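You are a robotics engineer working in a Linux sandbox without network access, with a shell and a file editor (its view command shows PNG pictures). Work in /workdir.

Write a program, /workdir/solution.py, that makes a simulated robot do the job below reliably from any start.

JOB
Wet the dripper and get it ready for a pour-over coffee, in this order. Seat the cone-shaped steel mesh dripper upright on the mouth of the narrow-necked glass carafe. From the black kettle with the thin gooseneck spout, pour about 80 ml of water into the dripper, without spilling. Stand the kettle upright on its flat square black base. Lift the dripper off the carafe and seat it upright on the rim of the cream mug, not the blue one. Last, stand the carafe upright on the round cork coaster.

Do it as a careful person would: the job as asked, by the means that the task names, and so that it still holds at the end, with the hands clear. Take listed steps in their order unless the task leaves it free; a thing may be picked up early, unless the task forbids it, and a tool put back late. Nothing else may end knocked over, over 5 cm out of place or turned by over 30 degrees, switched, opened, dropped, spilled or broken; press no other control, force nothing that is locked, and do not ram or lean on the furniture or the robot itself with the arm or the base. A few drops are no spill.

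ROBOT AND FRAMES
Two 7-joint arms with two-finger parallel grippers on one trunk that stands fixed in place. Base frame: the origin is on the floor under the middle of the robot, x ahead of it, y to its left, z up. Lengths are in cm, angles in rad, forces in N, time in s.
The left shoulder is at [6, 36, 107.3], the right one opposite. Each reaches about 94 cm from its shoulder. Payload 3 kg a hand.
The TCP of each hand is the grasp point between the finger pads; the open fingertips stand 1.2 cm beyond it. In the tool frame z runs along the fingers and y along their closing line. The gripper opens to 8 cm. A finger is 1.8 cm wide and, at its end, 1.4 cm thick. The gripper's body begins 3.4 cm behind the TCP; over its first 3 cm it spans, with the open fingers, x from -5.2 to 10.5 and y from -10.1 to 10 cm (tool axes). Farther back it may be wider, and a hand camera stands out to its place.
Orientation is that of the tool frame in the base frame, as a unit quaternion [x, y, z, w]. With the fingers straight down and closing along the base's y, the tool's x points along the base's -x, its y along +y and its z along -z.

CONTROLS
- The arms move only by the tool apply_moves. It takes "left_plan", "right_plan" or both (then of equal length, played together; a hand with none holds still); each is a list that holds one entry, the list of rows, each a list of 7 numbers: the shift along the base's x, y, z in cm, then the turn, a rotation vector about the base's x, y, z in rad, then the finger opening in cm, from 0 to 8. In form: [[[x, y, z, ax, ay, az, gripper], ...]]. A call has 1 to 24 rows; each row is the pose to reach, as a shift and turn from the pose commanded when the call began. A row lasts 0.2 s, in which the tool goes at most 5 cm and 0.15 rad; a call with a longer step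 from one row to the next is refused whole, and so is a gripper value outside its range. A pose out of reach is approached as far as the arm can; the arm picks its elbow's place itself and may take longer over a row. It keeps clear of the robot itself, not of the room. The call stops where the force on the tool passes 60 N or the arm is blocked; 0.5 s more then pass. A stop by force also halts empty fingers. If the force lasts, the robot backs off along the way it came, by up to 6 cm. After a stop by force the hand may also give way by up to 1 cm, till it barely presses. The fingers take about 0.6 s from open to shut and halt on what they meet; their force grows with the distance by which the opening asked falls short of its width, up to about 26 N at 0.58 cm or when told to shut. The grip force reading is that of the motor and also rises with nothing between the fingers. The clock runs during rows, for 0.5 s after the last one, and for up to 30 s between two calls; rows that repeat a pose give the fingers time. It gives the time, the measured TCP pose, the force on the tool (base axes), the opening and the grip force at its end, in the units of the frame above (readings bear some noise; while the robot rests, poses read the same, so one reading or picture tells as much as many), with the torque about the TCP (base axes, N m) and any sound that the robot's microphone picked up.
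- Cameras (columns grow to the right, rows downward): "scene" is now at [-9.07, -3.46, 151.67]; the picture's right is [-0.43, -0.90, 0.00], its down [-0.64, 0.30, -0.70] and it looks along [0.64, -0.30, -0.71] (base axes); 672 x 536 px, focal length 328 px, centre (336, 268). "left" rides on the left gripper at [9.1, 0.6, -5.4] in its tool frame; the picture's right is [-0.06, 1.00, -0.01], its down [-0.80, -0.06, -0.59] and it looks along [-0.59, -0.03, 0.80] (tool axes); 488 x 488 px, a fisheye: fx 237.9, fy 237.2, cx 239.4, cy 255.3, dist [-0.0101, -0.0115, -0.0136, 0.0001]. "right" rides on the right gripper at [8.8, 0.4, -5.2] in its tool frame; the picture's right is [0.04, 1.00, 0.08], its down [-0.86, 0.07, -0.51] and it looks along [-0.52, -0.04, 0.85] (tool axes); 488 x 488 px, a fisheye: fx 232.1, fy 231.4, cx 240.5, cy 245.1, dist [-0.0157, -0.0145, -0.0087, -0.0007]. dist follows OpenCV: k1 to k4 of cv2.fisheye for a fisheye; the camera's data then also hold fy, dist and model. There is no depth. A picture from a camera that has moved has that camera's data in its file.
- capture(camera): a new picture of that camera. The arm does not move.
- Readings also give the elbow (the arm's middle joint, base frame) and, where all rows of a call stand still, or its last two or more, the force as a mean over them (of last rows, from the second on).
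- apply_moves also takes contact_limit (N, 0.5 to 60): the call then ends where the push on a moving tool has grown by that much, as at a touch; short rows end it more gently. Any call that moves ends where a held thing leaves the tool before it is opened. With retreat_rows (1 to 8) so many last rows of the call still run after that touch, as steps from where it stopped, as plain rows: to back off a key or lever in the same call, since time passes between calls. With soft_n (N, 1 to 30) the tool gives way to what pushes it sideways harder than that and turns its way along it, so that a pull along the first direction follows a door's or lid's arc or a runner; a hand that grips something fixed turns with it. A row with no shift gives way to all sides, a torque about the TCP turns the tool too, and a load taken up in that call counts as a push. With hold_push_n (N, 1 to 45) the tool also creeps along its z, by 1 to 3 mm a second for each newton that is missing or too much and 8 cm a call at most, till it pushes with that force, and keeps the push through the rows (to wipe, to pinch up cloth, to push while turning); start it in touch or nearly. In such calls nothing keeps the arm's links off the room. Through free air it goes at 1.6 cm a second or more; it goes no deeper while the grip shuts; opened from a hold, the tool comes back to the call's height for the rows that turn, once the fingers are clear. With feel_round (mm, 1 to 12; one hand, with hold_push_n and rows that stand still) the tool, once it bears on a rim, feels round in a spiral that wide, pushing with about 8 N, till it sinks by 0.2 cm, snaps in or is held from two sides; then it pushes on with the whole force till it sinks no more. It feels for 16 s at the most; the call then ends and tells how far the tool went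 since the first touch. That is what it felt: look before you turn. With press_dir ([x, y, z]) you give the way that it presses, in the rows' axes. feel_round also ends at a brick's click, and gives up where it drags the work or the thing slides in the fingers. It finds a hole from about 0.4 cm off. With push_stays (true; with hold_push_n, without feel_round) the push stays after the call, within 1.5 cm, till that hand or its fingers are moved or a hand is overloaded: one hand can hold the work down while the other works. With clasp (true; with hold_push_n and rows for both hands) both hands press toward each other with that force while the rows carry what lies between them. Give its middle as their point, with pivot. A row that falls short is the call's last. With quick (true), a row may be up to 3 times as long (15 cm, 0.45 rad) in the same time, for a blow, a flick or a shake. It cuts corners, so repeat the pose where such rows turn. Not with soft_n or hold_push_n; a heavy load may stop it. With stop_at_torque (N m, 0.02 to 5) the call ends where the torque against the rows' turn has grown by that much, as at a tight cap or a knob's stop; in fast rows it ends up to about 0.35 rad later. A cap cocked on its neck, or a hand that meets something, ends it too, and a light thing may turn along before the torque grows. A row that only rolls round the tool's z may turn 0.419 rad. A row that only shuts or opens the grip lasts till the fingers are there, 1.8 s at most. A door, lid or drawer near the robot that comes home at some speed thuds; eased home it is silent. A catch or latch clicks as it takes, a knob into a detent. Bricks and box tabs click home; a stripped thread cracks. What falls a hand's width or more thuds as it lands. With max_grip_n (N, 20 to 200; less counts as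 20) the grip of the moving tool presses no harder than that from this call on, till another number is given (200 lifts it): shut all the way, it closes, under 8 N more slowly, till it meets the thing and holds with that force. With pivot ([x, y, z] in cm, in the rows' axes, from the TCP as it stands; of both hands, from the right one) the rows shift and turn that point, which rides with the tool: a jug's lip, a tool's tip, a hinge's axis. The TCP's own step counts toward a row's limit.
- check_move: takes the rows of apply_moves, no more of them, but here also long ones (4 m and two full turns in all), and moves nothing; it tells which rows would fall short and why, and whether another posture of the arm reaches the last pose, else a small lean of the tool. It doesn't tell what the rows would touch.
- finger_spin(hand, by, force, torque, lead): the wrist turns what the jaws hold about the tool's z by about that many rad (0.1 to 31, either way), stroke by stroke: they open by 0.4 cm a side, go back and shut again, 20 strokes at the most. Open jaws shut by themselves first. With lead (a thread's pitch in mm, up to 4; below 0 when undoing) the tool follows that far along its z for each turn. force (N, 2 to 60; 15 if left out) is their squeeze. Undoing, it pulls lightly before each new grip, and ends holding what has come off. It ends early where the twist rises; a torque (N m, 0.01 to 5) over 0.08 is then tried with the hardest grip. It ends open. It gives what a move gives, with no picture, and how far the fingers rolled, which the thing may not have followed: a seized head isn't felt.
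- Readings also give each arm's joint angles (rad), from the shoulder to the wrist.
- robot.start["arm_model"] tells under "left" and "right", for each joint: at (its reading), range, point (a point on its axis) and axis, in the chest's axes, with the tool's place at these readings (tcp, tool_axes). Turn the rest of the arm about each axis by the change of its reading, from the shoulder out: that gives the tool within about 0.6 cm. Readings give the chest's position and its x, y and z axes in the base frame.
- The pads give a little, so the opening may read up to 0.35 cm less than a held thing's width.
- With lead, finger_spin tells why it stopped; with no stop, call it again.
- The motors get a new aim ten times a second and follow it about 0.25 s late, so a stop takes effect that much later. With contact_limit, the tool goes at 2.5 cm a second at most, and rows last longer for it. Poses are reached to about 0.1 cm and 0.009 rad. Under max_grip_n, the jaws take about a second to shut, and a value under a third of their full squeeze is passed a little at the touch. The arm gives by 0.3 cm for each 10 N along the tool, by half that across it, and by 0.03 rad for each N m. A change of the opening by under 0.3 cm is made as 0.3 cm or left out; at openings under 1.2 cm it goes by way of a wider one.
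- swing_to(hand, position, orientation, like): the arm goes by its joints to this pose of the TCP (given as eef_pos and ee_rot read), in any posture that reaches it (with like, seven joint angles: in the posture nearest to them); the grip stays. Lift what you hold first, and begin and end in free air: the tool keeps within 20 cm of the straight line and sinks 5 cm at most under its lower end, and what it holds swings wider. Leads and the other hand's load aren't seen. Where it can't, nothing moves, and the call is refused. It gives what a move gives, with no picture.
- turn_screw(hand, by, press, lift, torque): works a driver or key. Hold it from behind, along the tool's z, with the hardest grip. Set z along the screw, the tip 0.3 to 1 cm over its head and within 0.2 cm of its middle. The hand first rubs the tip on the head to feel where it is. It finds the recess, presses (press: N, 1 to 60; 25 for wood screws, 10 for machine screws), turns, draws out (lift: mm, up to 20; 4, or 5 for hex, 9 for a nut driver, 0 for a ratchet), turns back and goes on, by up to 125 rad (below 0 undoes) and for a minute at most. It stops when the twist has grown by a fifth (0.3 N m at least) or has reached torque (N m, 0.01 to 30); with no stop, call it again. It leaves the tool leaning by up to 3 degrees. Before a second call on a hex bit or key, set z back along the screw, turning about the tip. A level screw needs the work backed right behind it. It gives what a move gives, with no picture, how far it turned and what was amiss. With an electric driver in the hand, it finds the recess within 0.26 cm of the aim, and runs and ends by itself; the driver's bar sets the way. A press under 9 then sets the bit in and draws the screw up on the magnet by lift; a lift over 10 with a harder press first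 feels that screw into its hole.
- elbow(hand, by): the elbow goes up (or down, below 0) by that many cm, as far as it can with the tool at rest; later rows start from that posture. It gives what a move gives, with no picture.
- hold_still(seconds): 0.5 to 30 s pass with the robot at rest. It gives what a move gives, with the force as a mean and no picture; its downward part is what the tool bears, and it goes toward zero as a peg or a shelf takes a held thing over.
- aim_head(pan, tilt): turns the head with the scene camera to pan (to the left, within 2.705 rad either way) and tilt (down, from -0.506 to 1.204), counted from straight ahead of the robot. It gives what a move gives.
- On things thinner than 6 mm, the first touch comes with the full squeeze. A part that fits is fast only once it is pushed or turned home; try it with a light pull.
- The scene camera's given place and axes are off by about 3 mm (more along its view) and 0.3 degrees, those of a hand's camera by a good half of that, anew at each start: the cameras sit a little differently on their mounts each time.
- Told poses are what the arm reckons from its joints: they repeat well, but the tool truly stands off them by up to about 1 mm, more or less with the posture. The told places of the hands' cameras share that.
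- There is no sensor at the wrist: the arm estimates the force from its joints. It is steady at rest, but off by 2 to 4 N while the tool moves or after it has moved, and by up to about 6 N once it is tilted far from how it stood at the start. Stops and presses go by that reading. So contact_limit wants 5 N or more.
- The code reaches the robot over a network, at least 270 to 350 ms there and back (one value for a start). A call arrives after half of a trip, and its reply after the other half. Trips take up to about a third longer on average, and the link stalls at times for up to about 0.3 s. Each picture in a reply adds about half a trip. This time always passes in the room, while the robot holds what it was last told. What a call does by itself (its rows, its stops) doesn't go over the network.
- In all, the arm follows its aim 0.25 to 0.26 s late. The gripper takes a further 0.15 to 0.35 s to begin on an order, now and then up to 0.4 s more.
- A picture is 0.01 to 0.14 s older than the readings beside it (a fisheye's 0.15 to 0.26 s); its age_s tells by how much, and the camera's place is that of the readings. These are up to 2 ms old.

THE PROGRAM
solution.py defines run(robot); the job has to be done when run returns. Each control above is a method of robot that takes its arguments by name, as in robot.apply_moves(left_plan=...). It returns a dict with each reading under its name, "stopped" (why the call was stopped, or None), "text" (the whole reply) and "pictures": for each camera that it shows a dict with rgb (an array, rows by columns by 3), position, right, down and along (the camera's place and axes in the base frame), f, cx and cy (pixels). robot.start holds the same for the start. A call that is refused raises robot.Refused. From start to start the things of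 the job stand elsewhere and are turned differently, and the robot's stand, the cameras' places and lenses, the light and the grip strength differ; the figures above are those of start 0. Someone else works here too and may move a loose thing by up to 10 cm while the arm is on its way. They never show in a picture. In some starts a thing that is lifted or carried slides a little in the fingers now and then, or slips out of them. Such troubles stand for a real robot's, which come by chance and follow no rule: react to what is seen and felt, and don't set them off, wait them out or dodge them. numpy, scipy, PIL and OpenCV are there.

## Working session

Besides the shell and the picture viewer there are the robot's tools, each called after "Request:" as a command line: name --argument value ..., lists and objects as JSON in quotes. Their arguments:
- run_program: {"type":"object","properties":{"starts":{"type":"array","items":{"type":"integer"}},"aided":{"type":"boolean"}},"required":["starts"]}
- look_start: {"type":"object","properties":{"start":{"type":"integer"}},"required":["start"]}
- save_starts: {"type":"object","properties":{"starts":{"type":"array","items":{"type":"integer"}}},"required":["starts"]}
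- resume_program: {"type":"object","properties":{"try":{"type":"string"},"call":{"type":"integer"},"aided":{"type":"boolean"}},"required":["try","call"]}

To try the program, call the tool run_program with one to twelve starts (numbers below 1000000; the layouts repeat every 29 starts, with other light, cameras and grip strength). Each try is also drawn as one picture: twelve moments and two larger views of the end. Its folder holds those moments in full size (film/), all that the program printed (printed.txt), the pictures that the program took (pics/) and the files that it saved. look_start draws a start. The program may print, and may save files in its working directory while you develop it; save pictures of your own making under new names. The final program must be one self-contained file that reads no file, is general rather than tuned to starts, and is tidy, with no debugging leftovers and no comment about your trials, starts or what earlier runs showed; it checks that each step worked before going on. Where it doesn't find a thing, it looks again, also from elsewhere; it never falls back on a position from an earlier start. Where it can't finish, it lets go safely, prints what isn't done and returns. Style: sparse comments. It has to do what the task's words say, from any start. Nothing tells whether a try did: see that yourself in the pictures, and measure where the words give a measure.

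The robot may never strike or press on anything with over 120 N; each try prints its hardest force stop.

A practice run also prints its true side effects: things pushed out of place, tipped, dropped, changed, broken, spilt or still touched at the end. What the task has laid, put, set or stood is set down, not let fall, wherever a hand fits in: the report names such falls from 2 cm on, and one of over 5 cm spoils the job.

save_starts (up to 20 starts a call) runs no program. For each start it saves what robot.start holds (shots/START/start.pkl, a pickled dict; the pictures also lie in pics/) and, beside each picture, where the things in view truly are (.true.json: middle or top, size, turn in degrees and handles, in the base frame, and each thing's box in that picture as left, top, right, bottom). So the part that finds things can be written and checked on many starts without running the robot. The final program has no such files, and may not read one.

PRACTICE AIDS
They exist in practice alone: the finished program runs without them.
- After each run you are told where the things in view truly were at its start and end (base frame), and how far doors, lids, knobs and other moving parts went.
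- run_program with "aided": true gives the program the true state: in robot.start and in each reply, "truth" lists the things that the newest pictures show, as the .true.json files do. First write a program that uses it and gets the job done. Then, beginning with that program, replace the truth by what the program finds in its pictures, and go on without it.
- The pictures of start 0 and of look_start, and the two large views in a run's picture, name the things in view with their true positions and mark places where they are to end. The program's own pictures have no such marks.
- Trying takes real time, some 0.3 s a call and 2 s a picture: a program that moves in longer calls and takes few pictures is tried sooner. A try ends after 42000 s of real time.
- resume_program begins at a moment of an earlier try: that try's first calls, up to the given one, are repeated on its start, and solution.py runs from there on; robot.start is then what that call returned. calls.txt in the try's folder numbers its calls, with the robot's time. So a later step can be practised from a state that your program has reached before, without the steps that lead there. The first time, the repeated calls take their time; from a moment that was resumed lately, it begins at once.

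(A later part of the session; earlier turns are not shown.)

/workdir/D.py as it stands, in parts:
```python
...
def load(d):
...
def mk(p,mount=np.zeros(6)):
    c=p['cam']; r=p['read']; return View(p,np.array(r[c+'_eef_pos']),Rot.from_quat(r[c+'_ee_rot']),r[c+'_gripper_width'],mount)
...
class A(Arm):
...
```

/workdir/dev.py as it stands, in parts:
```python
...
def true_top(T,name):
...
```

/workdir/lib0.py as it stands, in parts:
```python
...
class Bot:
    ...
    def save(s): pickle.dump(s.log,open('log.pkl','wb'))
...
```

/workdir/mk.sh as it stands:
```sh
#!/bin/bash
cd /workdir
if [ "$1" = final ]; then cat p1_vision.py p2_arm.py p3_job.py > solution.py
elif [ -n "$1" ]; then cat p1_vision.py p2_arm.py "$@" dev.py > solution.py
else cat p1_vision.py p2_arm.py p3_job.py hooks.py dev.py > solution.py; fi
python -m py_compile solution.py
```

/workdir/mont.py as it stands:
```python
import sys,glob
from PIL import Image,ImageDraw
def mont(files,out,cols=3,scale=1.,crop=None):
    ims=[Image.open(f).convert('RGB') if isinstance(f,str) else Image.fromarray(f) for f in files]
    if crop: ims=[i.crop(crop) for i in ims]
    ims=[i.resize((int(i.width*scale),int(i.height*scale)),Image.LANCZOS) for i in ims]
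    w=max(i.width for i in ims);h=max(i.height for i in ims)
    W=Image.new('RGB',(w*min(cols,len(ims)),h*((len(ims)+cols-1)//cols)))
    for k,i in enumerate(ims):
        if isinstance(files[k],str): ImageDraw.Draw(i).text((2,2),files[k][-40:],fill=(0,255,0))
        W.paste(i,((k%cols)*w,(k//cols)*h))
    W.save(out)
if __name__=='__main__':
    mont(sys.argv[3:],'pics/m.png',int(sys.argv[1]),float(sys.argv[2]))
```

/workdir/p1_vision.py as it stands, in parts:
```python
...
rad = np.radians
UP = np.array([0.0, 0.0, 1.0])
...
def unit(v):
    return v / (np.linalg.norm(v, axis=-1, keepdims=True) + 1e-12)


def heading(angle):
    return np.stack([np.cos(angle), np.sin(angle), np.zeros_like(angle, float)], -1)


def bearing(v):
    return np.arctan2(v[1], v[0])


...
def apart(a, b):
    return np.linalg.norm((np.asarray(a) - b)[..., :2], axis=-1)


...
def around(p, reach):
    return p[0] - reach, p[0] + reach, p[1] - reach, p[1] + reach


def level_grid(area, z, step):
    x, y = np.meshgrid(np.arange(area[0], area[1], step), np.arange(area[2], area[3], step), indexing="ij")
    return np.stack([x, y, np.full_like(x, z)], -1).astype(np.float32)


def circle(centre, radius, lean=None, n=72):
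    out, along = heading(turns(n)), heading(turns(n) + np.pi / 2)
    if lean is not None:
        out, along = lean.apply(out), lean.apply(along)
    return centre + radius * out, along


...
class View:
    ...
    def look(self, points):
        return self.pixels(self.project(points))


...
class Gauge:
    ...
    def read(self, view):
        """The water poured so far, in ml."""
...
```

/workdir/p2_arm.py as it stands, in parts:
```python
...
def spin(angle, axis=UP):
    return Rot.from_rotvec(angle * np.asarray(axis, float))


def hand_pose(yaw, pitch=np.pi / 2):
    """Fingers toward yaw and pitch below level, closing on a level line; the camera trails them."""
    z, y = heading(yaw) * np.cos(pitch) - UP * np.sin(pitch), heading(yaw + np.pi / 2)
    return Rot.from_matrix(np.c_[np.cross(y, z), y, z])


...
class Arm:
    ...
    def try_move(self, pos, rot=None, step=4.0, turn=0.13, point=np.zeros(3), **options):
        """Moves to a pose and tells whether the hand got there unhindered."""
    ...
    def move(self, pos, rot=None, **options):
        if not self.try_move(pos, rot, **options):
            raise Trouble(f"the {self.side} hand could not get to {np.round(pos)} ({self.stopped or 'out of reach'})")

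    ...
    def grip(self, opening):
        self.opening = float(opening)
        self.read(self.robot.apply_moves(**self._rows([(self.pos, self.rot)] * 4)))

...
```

View /workdir/runs/016_start122/film.png

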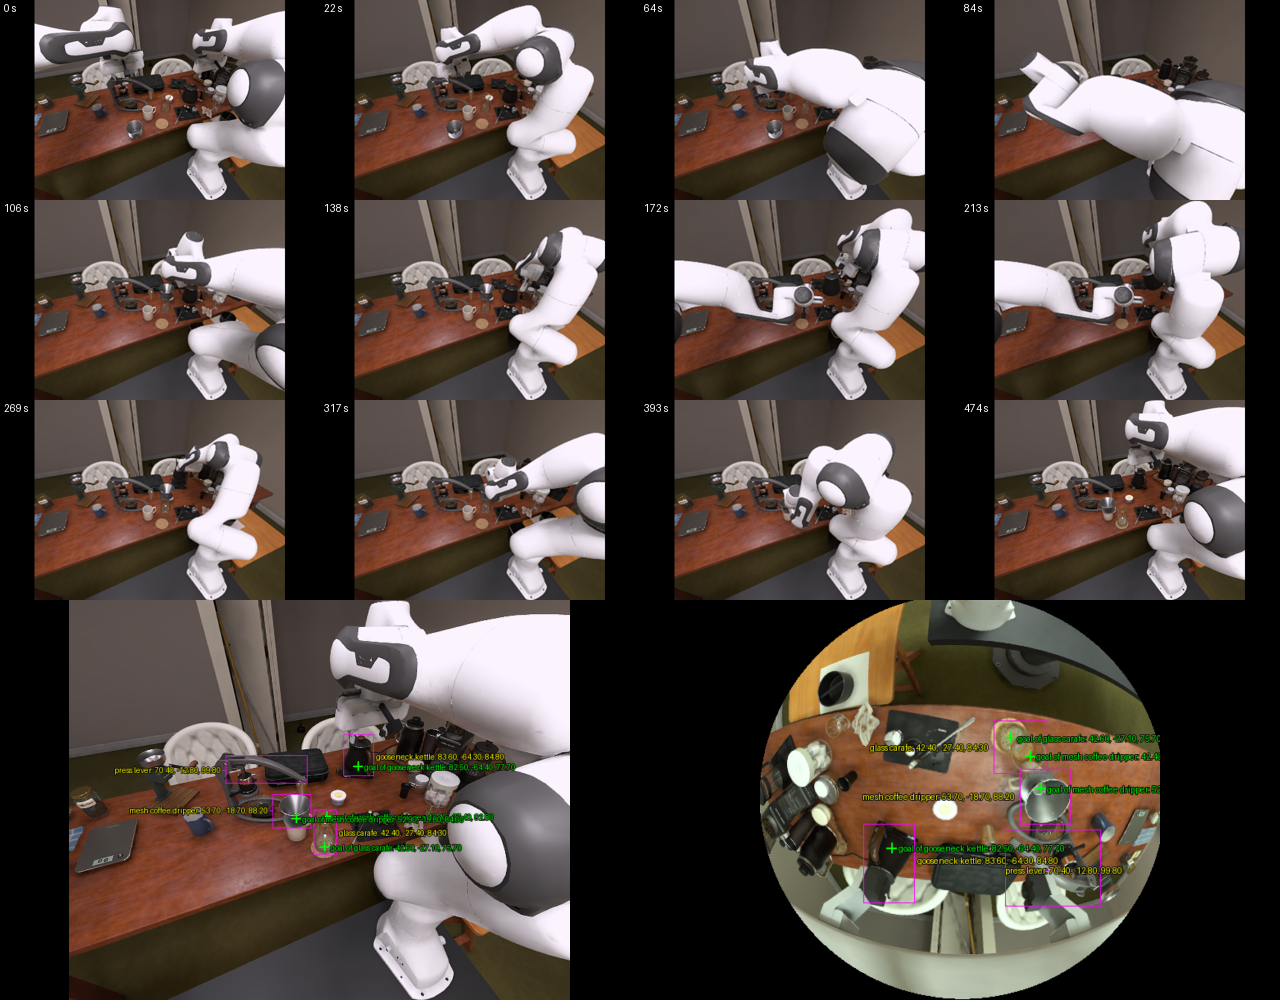

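```bash
cd /workdir && cat > t26.py <<'E'
from D import *
L=load('runs/016_start122'); ims=[]
for p in L:
    if p['n'] in(63,65,19,191,193):
        v=mk(p,p['mount']); T=p['T']; T2=L[-1]['T']
        b=np.array(T2['kettle base_top']['top']); d=np.array(T2['temperature dial']['centre'])
        for z in (78.4,):
            g=level_grid(around(b,14),z,0.06); rgb,_=v.look(g); im=np.clip(255*(rgb/255)**.55,0,255).astype(np.uint8).copy()
            f=lambda q:(int((q[1]-b[1]+14)/.06),int((q[0]-b[0]+14)/.06))
            cv2.circle(im,f(b),int(7.45/.06),(0,255,0),1); cv2.circle(im,f(d),2,(255,0,0),-1)
            ims.append(im)
        print(p['n'],v.eye)
from PIL import Image
while len(ims)<6: ims.append(ims[0]*0)
Image.fromarray(np.vstack([np.hstack(ims[:3]),np.hstack(ims[3:6])])).save('pics/v.png')
E
python t26.py
cat > t27.py <<'E'
from D import *
for d in sorted(glob.glob('runs/01[456]_*')):
    L=pickle.load(open(d+'/log.pkl','rb')); T=L[-1]['T']
    if 'temperature dial' not in T: continue
    b=np.array(T['kettle base_top']['top']); dl=np.array(T['temperature dial']['centre']); k=true_top(T,'kettle'); s=T['gooseneck kettle']['size'][0]/30.7
    if apart(k,b)>3: continue
    u=unit((dl-b)*[1,1,0])
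    print(d[5:],'s %.2f'%s,'dial r %.2f'%(apart(dl,b)/s),'az %.0f'%np.degrees(bearing(u)),'base yaw',T.get('kettle base',{}).get('yaw'),'off',(k-b)[:2],'toward %.2f'%((k-b)@u),'gap %.2f'%(apart(k,dl)-T['gooseneck kettle']['size'][1]/2),T['temperature dial']['now'],T['gooseneck kettle']['tilt'])
E
python t27.py
```

```text
19 [ 54.97 -61.83 115.35]
63 [ 61.06 -70.39 113.36]
65 [ 61.01 -58.39 113.24]
191 [ 64.36 -65.74 113.34]
193 [ 67.58 -56.42 113.26]
014_start100 s 0.99 dial r 9.20 az -163 base yaw -119.0 off [-0.27 -0.16] toward 0.31 gap 1.22 180.0 0
014_start103 s 0.97 dial r 9.23 az -164 base yaw -119.0 off [ 0.16 -0.16] toward -0.11 gap 1.62 180.0 0
014_start104 s 0.97 dial r 9.23 az -156 base yaw -112.0 off [-0.16  0.37] toward -0.01 gap 1.52 180.0 0
014_start105 s 0.99 dial r 9.30 az -164 base yaw -119.0 off [ 0.43 -0.06] toward -0.39 gap 2.02 180.0 0
014_start106 s 0.94 dial r 9.27 az -161 base yaw -117.0 off [0.08 0.14] toward -0.12 gap 1.63 180.0 0
014_start110 s 0.99 dial r 9.23 az -160 base yaw -116.0 off [-0.29  0.05] toward 0.25 gap 1.29 180.0 0
014_start111 s 0.99 dial r 9.27 az -169 base yaw -124.0 off [-0.35  0.04] toward 0.33 gap 1.25 180.0 0
015_start101 s 1.00 dial r 9.18 az -156 base yaw -112.0 off [ 0.   -0.02] toward 0.01 gap 1.52 180.0 0
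015_start102 s 0.94 dial r 9.19 az -169 base yaw -124.0 off [-0.07  0.14] toward 0.05 gap 1.35 180.0 0
015_start109 s 0.97 dial r 9.20 az -164 base yaw -120.0 off [-0.05  0.04] toward 0.04 gap 1.44 180.0 0
015_start112 s 0.97 dial r 9.20 az -167 base yaw -123.0 off [ 0.18 -0.09] toward -0.15 gap 1.63 180.0 0
015_start113 s 0.94 dial r 9.24 az -160 base yaw -115.0 off [-0.12  0.  ] toward 0.12 gap 1.37 180.0 0
015_start114 s 0.97 dial r 9.27 az -165 base yaw -121.0 off [ 0.45 -0.13] toward -0.40 gap 1.95 180.0 0
015_start115 s 0.94 dial r 9.28 az -163 base yaw -119.0 off [ 0.19 -0.12] toward -0.15 gap 1.67 180.0 0
016_start107 s 0.99 dial r 9.14 az -169 base yaw -124.0 off [ 0.34 -0.21] toward -0.29 gap 1.78 180.0 0
016_start116 s 1.00 dial r 9.24 az -160 base yaw -115.0 off [-0.1  -0.05] toward 0.11 gap 1.48 180.0 0
016_start117 s 0.96 dial r 9.23 az -158 base yaw -113.0 off [-0.14  0.03] toward 0.12 gap 1.37 180.0 0
016_start118 s 0.95 dial r 9.23 az -158 base yaw -113.0 off [-0.23 -0.17] toward 0.27 gap 1.22 180.0 0
016_start119 s 0.99 dial r 9.30 az -156 base yaw -112.0 off [ 0.02 -0.1 ] toward 0.02 gap 1.61 180.0 0
016_start120 s 0.97 dial r 9.25 az -168 base yaw -124.0 off [-0.31 -0.13] toward 0.33 gap 1.21 180.0 0
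016_start121 s 0.95 dial r 9.25 az -159 base yaw -114.0 off [-0.33  0.02] toward 0.30 gap 1.20 180.0 0
016_start122 s 0.97 dial r 9.23 az -164 base yaw -119.0 off [-0.26  0.19] toward 0.19 gap 1.32 192.3 0
016_start123 s 0.95 dial r 9.25 az -159 base yaw -114.0 off [-0.13  0.  ] toward 0.12 gap 1.38 180.0 0
016_start124 s 0.95 dial r 9.23 az -165 base yaw -121.0 off [-0.22  0.21] toward 0.16 gap 1.30 180.3 0
016_start125 s 0.95 dial r 9.25 az -159 base yaw -114.0 off [0.17 0.05] toward -0.17 gap 1.68 180.0 0
016_start126 s 0.99 dial r 9.30 az -164 base yaw -119.0 off [-0.28 -0.  ] toward 0.27 gap 1.36 180.0 0
```

View /workdir/pics/v.png

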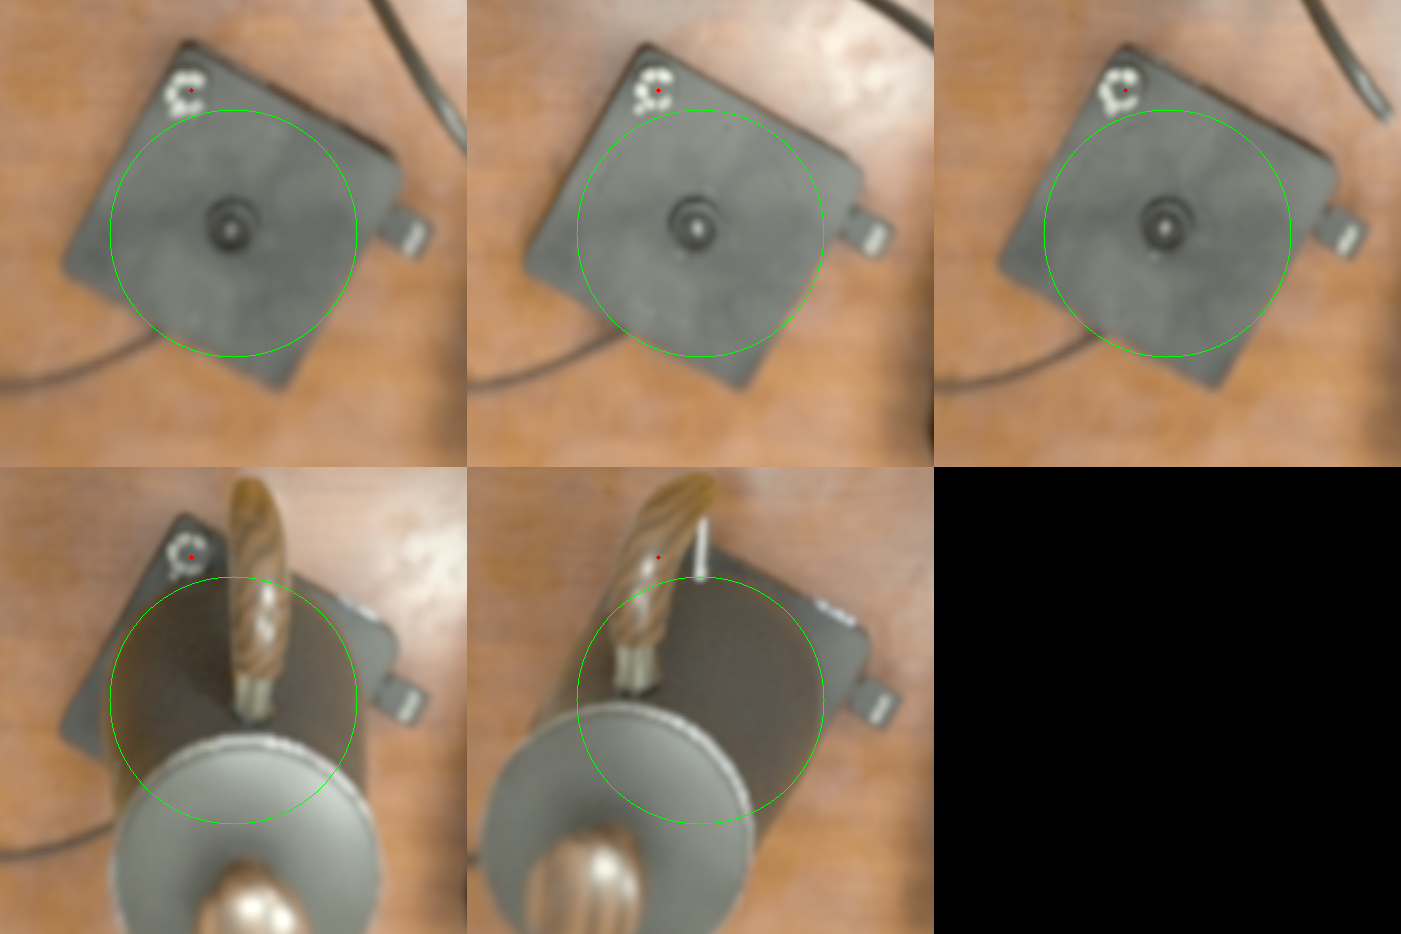

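```bash
cd /workdir && cat > t28.py <<'E'
from D import *
def kframe(k):
    s=k['size'][0]/30.7; c=np.array(k['centre']); h=np.array(k['handles'][0]); d=c-h
    yaw=bearing(d); pitch=np.arctan2(-d[2],np.hypot(*d[:2]))-np.arctan2(1.38,13.65); pitch=pitch
    R=spin(yaw)*spin(pitch,[0,1,0]); return c-R.apply(np.array([1.4,0,7.38])*s),R,s,pitch
for d in sorted(glob.glob('runs/01[56]_*')):
    L=pickle.load(open(d+'/log.pkl','rb')); T=L[-1]['T']; C=pickle.load(open(d+'/calls.pkl','rb'))
    b=np.array(T['kettle base_top']['top'])
    if apart(true_top(T,'kettle'),b)>3: continue
    P=[p for p in L if p['cam']=='left' and 'gooseneck kettle' in p['now']]
    k0=[p for p in L if p['n']<P[0]['n']][-1]['T']['gooseneck kettle']
    held=[(n,r) for n,r in C if r['right_gripper_width']<0.05 and P[0]['n']-20<n<P[-1]['n']+20]
    def rel(k,r):
        f,R,s,pitch=kframe(k); Rt=Rot.from_quat(r['right_ee_rot']); a=(R.inv()*Rt).apply(UP)
        q=R.inv().apply(np.array(r['right_eef_pos'])-Rt.apply(UP)-f)
        return '(%.2f %.2f %.2f %.0f)'%(q[0]/s,q[1],q[2]-13.45*s,np.degrees(np.arctan2(-a[2],a[0])))
    H=[p for p in P if 'hold' in p][-1]; f,R,s,_=kframe(P[-1]['now']['gooseneck kettle']); r=P[-1]['read']; Rt=Rot.from_quat(r['right_ee_rot'])
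    e=R.inv().apply(np.array(r['right_eef_pos'])+Rt.apply(H['hold'][0])-f)
    fe,Re,_,_=kframe(T['gooseneck kettle'])
    print(d[14:],rel(k0,held[0][1]),rel(P[0]['now']['gooseneck kettle'],P[0]['read']),rel(P[-1]['now']['gooseneck kettle'],P[-1]['read']),rel(T['gooseneck kettle'],held[-1][1]),'model-true',e,'end',Re.inv().apply(fe-b)[:2],'F',held[-1][1]['right_wrist_force'])
E
python t28.py
```

```text
101 (-8.21 0.09 -0.88 78) (-8.23 0.12 -0.67 71) (-8.21 0.04 -0.70 71) (-8.20 -0.00 -0.57 78) model-true [ 0.11 -0.05  0.04] end [-0.01 -0.02] F [0.7, -0.5, -2.8]
102 (-8.28 0.10 -0.92 78) (-8.28 -0.06 -0.66 63) (-8.29 0.02 -0.67 64) (-8.28 -0.18 -0.97 78) model-true [-0.18 -0.01  0.51] end [-0.11  0.12] F [-0.7, -2.1, 5.0]
109 (-8.11 0.01 -0.73 78) (-8.30 -0.06 -0.70 68) (-8.26 -0.00 -0.68 68) (-8.22 -0.01 -0.53 78) model-true [ 0.38 -0.03 -0.22] end [-0.03  0.03] F [-1.5, 0.1, -4.1]
112 (-8.13 0.31 -0.56 78) (-8.06 0.08 -0.62 67) (-8.08 -0.09 -0.63 67) (-8.11 0.13 -0.45 78) model-true [-0.17 -0.04  0.1 ] end [ 0.16 -0.06] F [2.0, 0.9, -1.4]
113 (-8.07 0.04 -0.46 78) (-8.15 -0.02 -0.70 65) (-8.24 0.02 -0.76 64) (-8.19 -0.04 -1.04 78) model-true [-0.02 -0.01  0.36] end [-0.12  0.  ] F [-0.7, -1.1, 2.3]
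114 (-8.03 0.05 -0.88 78) (-8.23 0.04 -0.60 67) (-8.30 -0.02 -0.62 66) (-8.29 0.11 -0.80 78) model-true [-0.36 -0.04  0.06] end [ 0.44 -0.07] F [-0.5, 1.3, -1.2]
115 (-8.31 -0.14 -0.60 78) (-8.26 0.03 -0.74 61) (-8.35 -0.10 -0.76 61) (-8.35 0.00 -1.03 78) model-true [-0.37 -0.09  0.24] end [ 0.21 -0.09] F [0.7, 0.2, -0.2]
107 (-8.27 0.07 -0.89 78) (-8.12 0.07 -0.70 70) (-8.06 0.01 -0.73 70) (-8.01 0.09 -0.59 78) model-true [-0.24  0.   -0.05] end [ 0.36 -0.14] F [-2.2, 0.9, -2.8]
116 (-8.20 -0.04 -0.72 77) (-8.37 0.06 -0.61 71) (-8.35 0.03 -0.60 71) (-8.23 -0.05 -0.88 78) model-true [-0.12  0.1   0.25] end [-0.11 -0.04] F [1.4, -0.2, -1.7]
117 (-8.04 0.06 -0.76 78) (-8.20 0.00 -0.71 65) (-8.21 0.05 -0.75 65) (-8.33 0.01 -0.98 77) model-true [-0.07  0.11  0.3 ] end [-0.18  0.03] F [2.5, -1.1, 4.9]
118 (-8.22 -0.01 -0.86 78) (-8.22 0.00 -0.73 65) (-8.18 0.03 -0.79 64) (-8.30 -0.00 -0.87 77) model-true [ 0.1   0.16 -0.11] end [-0.29 -0.16] F [0.4, 0.9, 1.0]
119 (-8.22 0.09 -0.53 78) (-8.21 0.06 -0.67 70) (-8.25 0.06 -0.66 69) (-8.23 -0.02 -0.85 77) model-true [-0.3   0.06  0.19] end [-0.01 -0.1 ] F [0.8, 0.8, 1.1]
120 (-8.17 0.05 -0.53 78) (-8.24 -0.08 -0.70 66) (-8.58 0.01 -0.79 55) (-8.72 0.06 -0.79 78) model-true [ 0.42 -0.   -0.09] end [-0.24 -0.19] F [-0.2, 0.5, 1.0]
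121 (-8.21 0.13 -0.69 78) (-8.21 0.00 -0.69 64) (-8.14 0.05 -0.74 64) (-8.46 -0.02 -0.96 78) model-true [0.1  0.09 0.2 ] end [-0.32 -0.02] F [0.0, -1.9, 2.5]
122 (-8.39 0.04 -0.68 78) (-8.58 0.03 -0.81 62) (-8.59 -0.01 -0.82 62) (-9.01 -0.01 -0.98 78) model-true [ 0.39 -0.03  0.23] end [-0.25  0.17] F [-1.5, -1.2, 2.2]
123 (-8.22 0.04 -0.82 78) (-8.28 0.03 -0.78 63) (-8.24 -0.03 -0.73 63) (-8.40 0.05 -1.08 78) model-true [0.03 0.02 0.37] end [-0.13 -0.01] F [-0.3, 0.2, 2.9]
124 (-8.23 0.22 -0.71 78) (-8.19 0.10 -0.70 64) (-8.26 0.06 -0.75 63) (-8.27 0.12 -0.67 78) model-true [0.12 0.02 0.18] end [-0.24  0.17] F [1.0, -0.1, -1.7]
125 (-8.14 0.29 -0.85 78) (-8.25 0.02 -0.75 63) (-8.28 -0.00 -0.77 63) (-8.23 0.02 -1.02 78) model-true [-0.2  -0.1   0.24] end [0.17 0.05] F [-0.2, 0.3, 1.6]
126 (-8.18 0.15 -0.93 78) (-8.16 0.05 -0.74 69) (-8.12 0.12 -0.70 69) (-8.18 -0.03 -0.98 78) model-true [0.07 0.   0.23] end [-0.3  -0.02] F [2.2, 0.4, 3.1]
```

```bash
cd /workdir && for d in runs/016_* runs/015_*; do echo -n "${d:5:3}_${d:14} "; grep -E " water " $d/log.txt | sed -E 's/( -?[0-2])+ / /' | cut -d' ' -f4- | tr '\n' ' '; grep POURED $d/log.txt | cut -d' ' -f4 | tr '\n' ' '; echo; done; grep -n -B3 -A6 TROUBLE runs/016_start120/log.txt | cut -c1-220 | head -30
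```

```text
016_107 32.10 11 13 14 17 19 24 24 22 27 27 30 37 47 47 42 50 50 58 68 78 70 76 78 92 90.14 
016_116 33.40 3 2 1 2 3 2 2 3 15 19 18 25 27 32 33 37 36 46 40 48 50 51 59 58 66 67 65 69 72 75 77 84 78.34 
016_117 35.10 13 13 13 13 14 18 21 23 25 25 32 35 40 44 49 48 51 56 64 66 64 64 75 75 79 86 80.36 
016_118 33.10 10 9 11 11 10 13 19 21 22 25 31 31 34 34 42 45 45 51 52 54 60 58 60 61 63 68 71 74 80 84 81.46 
016_119 34.10 12 14 15 16 17 18 22 25 29 36 34 37 41 43 43 48 54 51 55 52 53 58 68 67 69 70 76 80 80 89 80.89 
016_120 32.70 3 1 1 15 18 21 27 26 27 29 39 40 43 52 52 56 59 63 65 72 76 79 81 84 77.96 
016_121 35.80 3 2 12 12 11 12 12 13 13 15 15 22 21 23 29 30 30 35 38 39 40 43 49 47 49 53 56 56 61 65 63 65 70 74 77 80 84 81.90 
016_122 33.40 12 14 14 14 16 15 22 20 25 27 25 34 34 36 40 40 46 45 46 48 47 52 57 59 64 68 69 71 76 76 81 82 83 78.72 
016_123 34.10 11 12 12 13 3 15 14 15 19 19 19 23 24 29 29 35 37 35 45 44 47 51 49 55 57 57 61 64 63 64 65 69 75 73 75 80 82 83 80.05 
016_124 33.40 12 15 21 23 25 30 32 33 40 39 44 41 51 62 59 60 65 68 76 76 83 79.17 
016_125 34.10 12 11 13 13 13 14 21 25 27 26 26 33 33 39 38 42 44 44 48 43 52 55 61 64 66 69 71 75 76 82 85 78.09 
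016_126 35.40 14 13 17 18 25 28 34 35 39 39 48 49 49 50 60 64 67 70 73 79 83 85 80.15 
015_101 31.40 14 15 22 18 24 26 29 34 35 37 39 42 42 44 46 48 47 40 39 38 38 48 60 61 63 68 72 78 78 81 84 81.07 
015_102 34.80 13 14 13 14 4 14 15 16 20 20 21 22 23 27 29 32 36 39 42 45 47 50 53 55 56 59 64 61 63 63 67 68 70 73 74 75 74 83 81.51 
015_107 
015_109 32.40 11 14 17 18 22 23 27 29 30 36 36 35 38 40 40 42 44 44 52 63 65 69 70 74 84 74.61 
015_112 31.70 17 17 22 28 26 32 34 36 40 39 43 51 48 49 53 55 58 61 64 67 68 73 75 75 78 80 83 77.39 
015_113 34.40 12 14 18 21 23 24 27 26 32 36 35 37 41 41 45 46 45 51 47 55 55 63 65 72 72 73 79 78 81 86 81.49 
015_114 32.10 13 14 20 20 19 20 24 27 28 30 33 33 37 39 37 40 53 48 53 57 66 68 74 79 78 84 78.48 
015_115 34.10 11 11 11 12 12 12 14 15 19 24 29 33 36 38 42 44 49 49 55 57 63 63 65 66 68 71 74 76 75 80 82 80.99 
16-#72 144s still kettle [-0.15 -0.11  0.13] q0.58
17-#87 176s held kettle [-0.95 -0.03  0.12] [0.2 1.2 0.4] 0.70 shift 0.97 err [-0.14 -0.21 -0.09] fit [0.04 0.58 0.01] 1
18-#88 178s stop: stopped in row 4 (left hand): the arm was blocked (arm near the other arm); the commanded  [-0.5, 0.3, -9.9]
19:#88 178s TROUBLE pour the right hand could not get to [ 43. -69. 104.] (stopped in row 4 (left hand): the arm was blocked (arm near the other arm); the commanded pose is now the measured one)
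20-#111 224s locate dripper [ 0.09  0.12 -0.03] q0.97 yaw 68
21-#111 224s SEAT dripper carafe 0.08 true [-0.18 -0.11]
22-#119 237s UNCONFIRMED kettle [0.82 0.64 0.13] q0.94 [-0.08 -0.06  0.13] q0.96
23-#119 237s locate kettle [-0.08 -0.05  0.13] q0.97 yaw 30
24-#122 242s still kettle [-0.31 -0.19  0.13] q0.60
25-#137 275s held kettle [-0.03  0.    0.13] [0.  5.8 0.1] 0.33 shift 2.47 err [-0.02  0.66  1.58] fit [-0.05  0.16  0.59] 11
```

```bash
cd /workdir && sed -n 1,45p runs/016_start120/log.txt | cut -c1-170 | sed -n 24,34p; cat > t29.py <<'E'
from D import *
S=pickle.load(open(glob.glob('shots/*/start.pkl')[0],'rb')); M=S['arm_model']
if len(sys.argv)>1: print(M['left'])
C=pickle.load(open('runs/016_start120/calls.pkl','rb'))
for n,r in C:
    if 81<=n<=89 or 133<=n<=139: print(n,r['left_eef_pos'],r['left_elbow'],np.array(r['left_joint angles']),'|',r['right_eef_pos'],r['right_elbow'],np.array(r['right_joint angles']))
E
python t29.py 1; grep -nE "^ *(84|86|88|134|136|138)\b" runs/016_start120/calls.txt | cut -c1-200
```

```text
#122 242s still kettle [-0.31 -0.19  0.13] q0.60
#137 275s held kettle [-0.03  0.    0.13] [0.  5.8 0.1] 0.33 shift 2.47 err [-0.02  0.66  1.58] fit [-0.05  0.16  0.59] 11
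#137 275s held kettle [-0.98 -0.03  0.37] [ 0.3 11.9  0.4] 0.83 shift 4.83 err [-0.02  0.66  1.58] fit [ 0.07  0.4  -0.11] 11
#207 337s water 32.70 0 1 0 0 1 0 0 0 1 1 1 1 2 2 1 2 1 1 3 1 1 15 18 21 27 26 27 29 39 40 43 52 52 56 59 63 65 72 76 79 81 84
#213 347s POURED 77.96 [78. 78. 78.] gauge 1.76 0.35 37.72
#230 391s locate kettle [-0.06  0.05  0.12] q0.74 yaw -17
#230 391s SEAT kettle base 0.52 true [-0.31 -0.13]
#235 398s locate dripper [ 0.08  0.11 -0.03] q0.98 yaw 68
#235 398s SEAT dripper mug inf true [  0.12 -11.31]
#235 398s sides [120. 130.  68.  78.]
#238 402s still dripper [ 0.21  0.1  -0.03] q0.79
{'at': [0.67457, 0.05515, 0.07226, 1.8607, -0.00401, 1.22697, 0.74822], 'range': [[-2.86234, 2.86234], [-1.72788, 1.72788], [-2.86234, 2.86234], [0.10472, 3.03687], [-2.86234, 2.86234], [-0.57596, 3.12414], [-3.64774, 2.07694]], 'point': [[6.0, 36.0, 0.0], [6.0, 36.0, 0.0], [7.36, 34.91, 31.55], [13.4, 29.32, 31.1], [41.96, 2.86, 25.88], [41.96, 2.86, 25.88], [48.4, -3.12, 15.17]], 'axis': [[0.0, 0.0, -1.0], [0.6245, 0.781, 0.0], [-0.043, 0.0344, -0.9985], [0.6792, 0.734, -0.004], [-0.6898, 0.6402, 0.338], [0.6802, 0.7331, -0.0002], [0.0008, -0.0005, 1.0]], 'slides': [False, False, False, False, False, False, False], 'tcp': [48.4, -3.11, 5.17], 'tool_axes': [[-1.0, -0.0002, 0.0008], [-0.0002, 1.0, 0.0005], [-0.0008, 0.0005, -1.0]]}
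81 [32.05, 49.92, 121.99] [-14.01, 46.5, 130.88] [ 0.31 -0.99 -0.47  2.38 -0.39  1.68 -0.01] | [39.98, -75.44, 100.36] [10.71, -43.0, 138.9] [-1.18  0.01  0.21  2.27  0.53  0.93 -1.85]
82 [32.05, 49.94, 121.99] [-14.01, 46.5, 130.88] [ 0.31 -0.99 -0.47  2.38 -0.39  1.68 -0.01] | [40.03, -75.49, 100.31] [10.8, -42.99, 138.8] [-1.18  0.01  0.21  2.27  0.53  0.92 -1.85]
83 [30.69, -26.91, 110.61] [17.6, 21.31, 134.09] [ 0.53  0.43  0.96  1.69 -1.05  1.26  1.74] | [40.06, -75.44, 100.32] [10.8, -42.99, 138.8] [-1.18  0.01  0.21  2.27  0.53  0.92 -1.85]
84 [30.71, -26.9, 110.63] [17.6, 21.31, 134.09] [ 0.53  0.43  0.96  1.69 -1.05  1.26  1.74] | [40.06, -75.45, 100.32] [10.8, -42.99, 138.8] [-1.18  0.01  0.21  2.27  0.53  0.92 -1.85]
86 [30.69, -26.9, 110.63] [17.6, 21.31, 134.09] [ 0.53  0.43  0.96  1.69 -1.05  1.26  1.74] | [42.54, -73.76, 101.21] [13.41, -47.17, 137.1] [-1.13  0.17  0.24  1.98  0.26  1.31 -2.47]
88 [30.73, -26.85, 110.68] [17.6, 21.31, 134.09] [ 0.53  0.43  0.96  1.69 -1.05  1.26  1.74] | [42.73, -71.34, 102.81] [12.51, -44.21, 138.18] [-1.1   0.07  0.25  2.07  0.24  1.26 -2.44]
89 [30.71, -26.91, 110.65] [17.6, 21.31, 134.09] [ 0.53  0.43  0.96  1.69 -1.05  1.26  1.74] | [42.65, -71.49, 103.06] [12.4, -44.09, 138.31] [-1.1   0.07  0.25  2.06  0.24  1.26 -2.44]
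133 [30.68, -25.8, 110.91] [17.81, 22.41, 134.51] [ 0.45  0.41  1.04  1.73 -1.05  1.26  1.74] | [39.09, -76.05, 100.27] [10.61, -43.01, 138.89] [-0.9   0.   -0.09  2.27  0.53  0.92 -1.86]
134 [30.7, -26.1, 110.77] [18.01, 22.12, 134.3] [ 0.46  0.43  1.03  1.72 -1.06  1.26  1.74] | [39.09, -76.06, 100.27] [10.61, -43.01, 138.89] [-0.9   0.   -0.09  2.27  0.53  0.92 -1.86]
136 [30.67, -26.02, 110.73] [17.88, 22.1, 134.39] [ 0.46  0.42  1.03  1.72 -1.06  1.26  1.75] | [42.47, -73.73, 101.36] [14.4, -46.21, 137.18] [-0.85  0.16 -0.05  1.99  0.3   1.32 -2.52]
138 [30.67, -26.01, 110.73] [17.88, 22.1, 134.39] [ 0.46  0.42  1.03  1.72 -1.06  1.26  1.75] | [42.87, -68.66, 104.26] [12.51, -43.22, 138.51] [-0.82  0.05 -0.02  2.06  0.32  1.37 -2.45]
84:84 169.8 s apply_moves
86:86 175.9 s apply_moves
88:88 178.2 s apply_moves
134:134 269.1 s apply_moves
136:136 275.1 s apply_moves
138:138 278.6 s apply_moves
```

View /workdir/runs/016_start120/film.png

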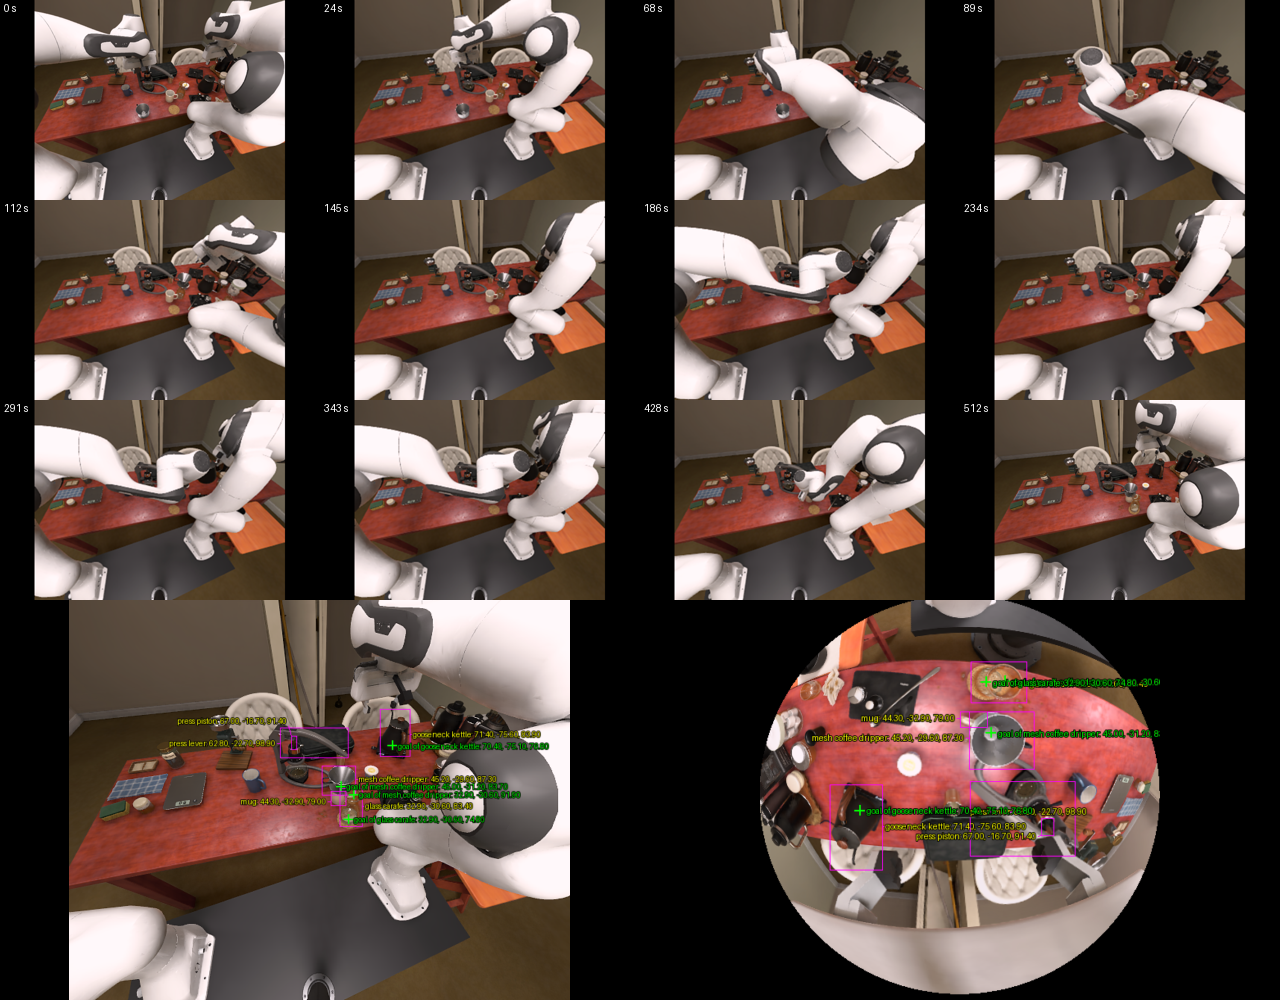

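```bash
cd /workdir && cat > t29.py <<'E'
from D import *
S=pickle.load(open(glob.glob('shots/*/start.pkl')[0],'rb')); M=S['arm_model']
def fk(side,q):
    m=M[side]; P=np.array(m['point']+[m['tcp']],float); A=np.array(m['axis'],float)
    for i in range(7):
        R=spin(q[i]-m['at'][i],A[i]); P[i+1:]=P[i]+R.apply(P[i+1:]-P[i])
        if i<6: A[i+1:]=R.apply(A[i+1:])
    return P+[0,0,107.3]
for d in sorted(glob.glob('runs/01[456]_*')):
    L=pickle.load(open(d+'/log.pkl','rb')); P=[p for p in L if p['cam']=='left' and p['tag']=='run_water']
    if not P: continue
    r=P[0]['read']; l=fk('left',r['left_joint angles']); R=fk('right',r['right_joint angles']); up=np.linspace(R[0],R[3],20)
    c=true_top(P[0]['T'],'carafe'); m=true_top(P[0]['T'],'mug'); eye=np.array(P[0]['position']); a=Rot.from_quat(r['left_ee_rot']).apply(UP)
    dist=lambda p:np.linalg.norm(up-p,axis=1).min()
    print(d[5:8],d[14:],'car',c[:2].round(),'mug az %.0f d %.0f'%(np.degrees(bearing(m-c)),apart(m,c)),'side %.0f'%np.degrees(bearing(eye-c)),'r %.0f h %.0f'%(apart(eye,c),eye[2]-c[2]+17),'pitch %.0f'%np.degrees(np.arcsin(-a[2])),'d: wrist %.0f flange %.0f eye %.0f'%(dist(l[4]),dist(l[7]-21*a),dist(eye)),'axis %.0f %.0f'%(apart(l[7]-21*a,R[0]),apart(eye,R[0])))
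E
python t29.py
```

```text
014 100 car [ 49. -35.] mug az 95 d 14 side 150 r 25 h 24 pitch 46 d: wrist 34 flange 26 eye 26 axis 23 25
014 103 car [ 51. -41.] mug az 75 d 15 side 152 r 25 h 24 pitch 46 d: wrist 29 flange 21 eye 26 axis 22 24
014 104 car [ 55. -32.] mug az 90 d 13 side 153 r 25 h 25 pitch 46 d: wrist 37 flange 29 eye 32 axis 30 31
014 105 car [ 48. -36.] mug az 93 d 16 side 151 r 25 h 24 pitch 46 d: wrist 30 flange 22 eye 25 axis 22 24
014 106 car [ 55. -39.] mug az 93 d 15 side 153 r 25 h 25 pitch 46 d: wrist 33 flange 25 eye 30 axis 26 29
014 110 car [ 40. -28.] mug az 40 d 14 side 153 r 24 h 29 pitch 46 d: wrist 31 flange 23 eye 23 axis 24 23
014 111 car [ 49. -44.] mug az 90 d 14 side 152 r 25 h 24 pitch 46 d: wrist 25 flange 18 eye 23 axis 19 22
015 101 car [ 56. -32.] mug az 101 d 15 side 152 r 25 h 24 pitch 46 d: wrist 37 flange 28 eye 33 axis 30 32
015 102 car [ 45. -42.] mug az 85 d 13 side 153 r 25 h 29 pitch 46 d: wrist 24 flange 15 eye 18 axis 16 18
015 109 car [ 49. -33.] mug az 96 d 15 side 150 r 25 h 24 pitch 46 d: wrist 32 flange 24 eye 28 axis 24 26
015 112 car [ 52. -43.] mug az 117 d 23 side 152 r 25 h 25 pitch 46 d: wrist 28 flange 20 eye 26 axis 22 25
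015 113 car [ 50. -28.] mug az 102 d 19 side 150 r 24 h 25 pitch 46 d: wrist 36 flange 27 eye 32 axis 28 30
015 114 car [ 50. -36.] mug az 81 d 16 side 151 r 25 h 24 pitch 46 d: wrist 33 flange 25 eye 27 axis 23 25
015 115 car [ 51. -40.] mug az 76 d 13 side 151 r 25 h 25 pitch 46 d: wrist 31 flange 23 eye 27 axis 22 25
016 107 car [ 49. -43.] mug az 75 d 14 side 151 r 25 h 24 pitch 46 d: wrist 28 flange 22 eye 23 axis 19 23
016 116 car [ 57. -35.] mug az 104 d 14 side 151 r 25 h 23 pitch 46 d: wrist 37 flange 29 eye 33 axis 30 32
016 117 car [ 60. -28.] mug az 105 d 13 side 161 r 25 h 24 pitch 46 d: wrist 39 flange 31 eye 36 axis 32 35
016 118 car [ 52. -27.] mug az 90 d 14 side 152 r 25 h 25 pitch 46 d: wrist 37 flange 30 eye 33 axis 30 31
016 119 car [ 46. -30.] mug az 91 d 16 side 153 r 25 h 24 pitch 46 d: wrist 34 flange 25 eye 26 axis 25 25
016 120 car [ 45. -42.] mug az 92 d 11 side 145 r 30 h 36 pitch 54 d: wrist 26 flange 17 eye 18 axis 16 18
016 121 car [ 52. -36.] mug az 87 d 14 side 151 r 25 h 25 pitch 46 d: wrist 33 flange 25 eye 29 axis 25 28
016 122 car [ 54. -35.] mug az 93 d 16 side 151 r 25 h 24 pitch 46 d: wrist 34 flange 26 eye 30 axis 27 29
016 123 car [ 53. -30.] mug az 91 d 14 side 150 r 25 h 24 pitch 46 d: wrist 37 flange 28 eye 33 axis 29 31
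016 124 car [ 47. -38.] mug az 103 d 29 side 153 r 25 h 25 pitch 46 d: wrist 28 flange 20 eye 23 axis 20 21
016 125 car [ 56. -34.] mug az 104 d 12 side 172 r 25 h 24 pitch 46 d: wrist 27 flange 20 eye 28 axis 22 26
016 126 car [ 44. -28.] mug az 112 d 25 side 153 r 25 h 24 pitch 46 d: wrist 34 flange 25 eye 26 axis 25 25
```

```bash
cd /workdir && cat > t30.py <<'E'
import glob,numpy as np,re
X=[]
for d in sorted(glob.glob('runs/01[4-9]_*')+glob.glob('runs/02*')):
    try: t=open(d+'/log.txt').read()
    except: continue
    w=re.findall(r' water \S+ (.*)',t); p=re.findall(r'POURED (\S+)',t)
    if w and p: X.append((d,np.array(w[0].split(),float),float(p[0])))
F=np.array([x[2] for x in X]); print(len(F),F.mean(),F.std())
for n in (1,3,4,5,6,8,10,12):
    if n==1: r=F-np.array([x[1][-1] for x in X]); print(n,r.mean(),r.std()); continue
    A=np.array([np.polyfit(np.arange(1-n,1),x[1][-n:],1) for x in X]); c=np.polyfit(A[:,0],F-A[:,1],1)
    print(n,c.round(2),(F-A[:,1]-np.polyval(c,A[:,0])).std().round(2),'const',(F-A[:,1]).mean().round(1),(F-A[:,1]).std().round(2),A[:,0].min().round(1),A[:,0].max().round(1))
E
python t30.py; sed -n 150,176p runs/016_start107/calls.txt | tr '\n' ';'
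```

```text
26 79.81423076923078 2.823890078865463
1 -4.762692307692308 2.230783852737224
3 [-0.1  -4.05] 2.35 const -4.4 2.36 1.0 10.0
4 [ 0.33 -5.29] 2.26 const -4.1 2.3 2.1 7.0
5 [ 0.01 -3.84] 2.65 const -3.8 2.65 1.9 5.4
6 [ 0.13 -4.05] 2.67 const -3.6 2.68 1.6 4.5
8 [ 0.04 -3.65] 2.76 const -3.5 2.76 1.7 4.9
10 [-0.18 -3.18] 2.93 const -3.7 2.93 1.9 5.0
12 [-0.82 -1.08] 3.37 const -3.7 3.43 1.7 4.3
150 226.0 s capture;151 226.7 s capture;152 227.4 s capture;153 228.1 s capture;154 228.8 s capture;155 229.5 s capture;156 230.1 s capture;157 231.7 s apply_moves;158 232.0 s capture;159 233.6 s apply_moves;160 236.5 s hold_still;161 236.8 s capture;162 239.9 s hold_still;163 240.2 s capture;164 243.4 s hold_still;165 243.7 s capture;166 246.1 s apply_moves;167 248.4 s apply_moves;168 249.8 s apply_moves;169 255.1 s apply_moves;170 260.9 s apply_moves;171 263.0 s apply_moves;172 266.3 s apply_moves;173 268.9 s apply_moves;174 270.9 s apply_moves;175 272.8 s apply_moves;176 275.8 s apply_moves;
```

```bash
cd /workdir
cat > body.py <<'E'

def run(robot):
    h=Arm(robot,'right'); h.opening=0; p0,r0=h.pos.copy(),h.rot; yaw=rad(-5); u=heading(yaw)
    for off in (0.9,1.3,1.7,2.2,3.0):
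        h.move(p0+off*u,r0,step=.4,turn=.03); h.look(); k=REC.now.get('gooseneck kettle'); print(off,'hover',k['centre'],k['handles'],k['tilt'])
        h.try_move(np.array([73.94,-63.79,89.61])+off*u,r0,step=.4,contact_limit=25)
        h.try_move(np.array([73.7,-63.72,88.71])+off*u,hand_pose(yaw,rad(78)),step=.3,turn=.03,contact_limit=25)
        h.look(); k=REC.now.get('gooseneck kettle'); print(off,k['centre'],k['tilt'],k['foot_top_z'],h.force,REC.now.get('kettle base_top',{}).get('top'),REC.now.get('temperature dial',{}).get('now'))
    h.grip(5); h.move(h.pos-6*h.ahead,step=1)
E
./mk.sh body.py
```

```text
(no output)
```

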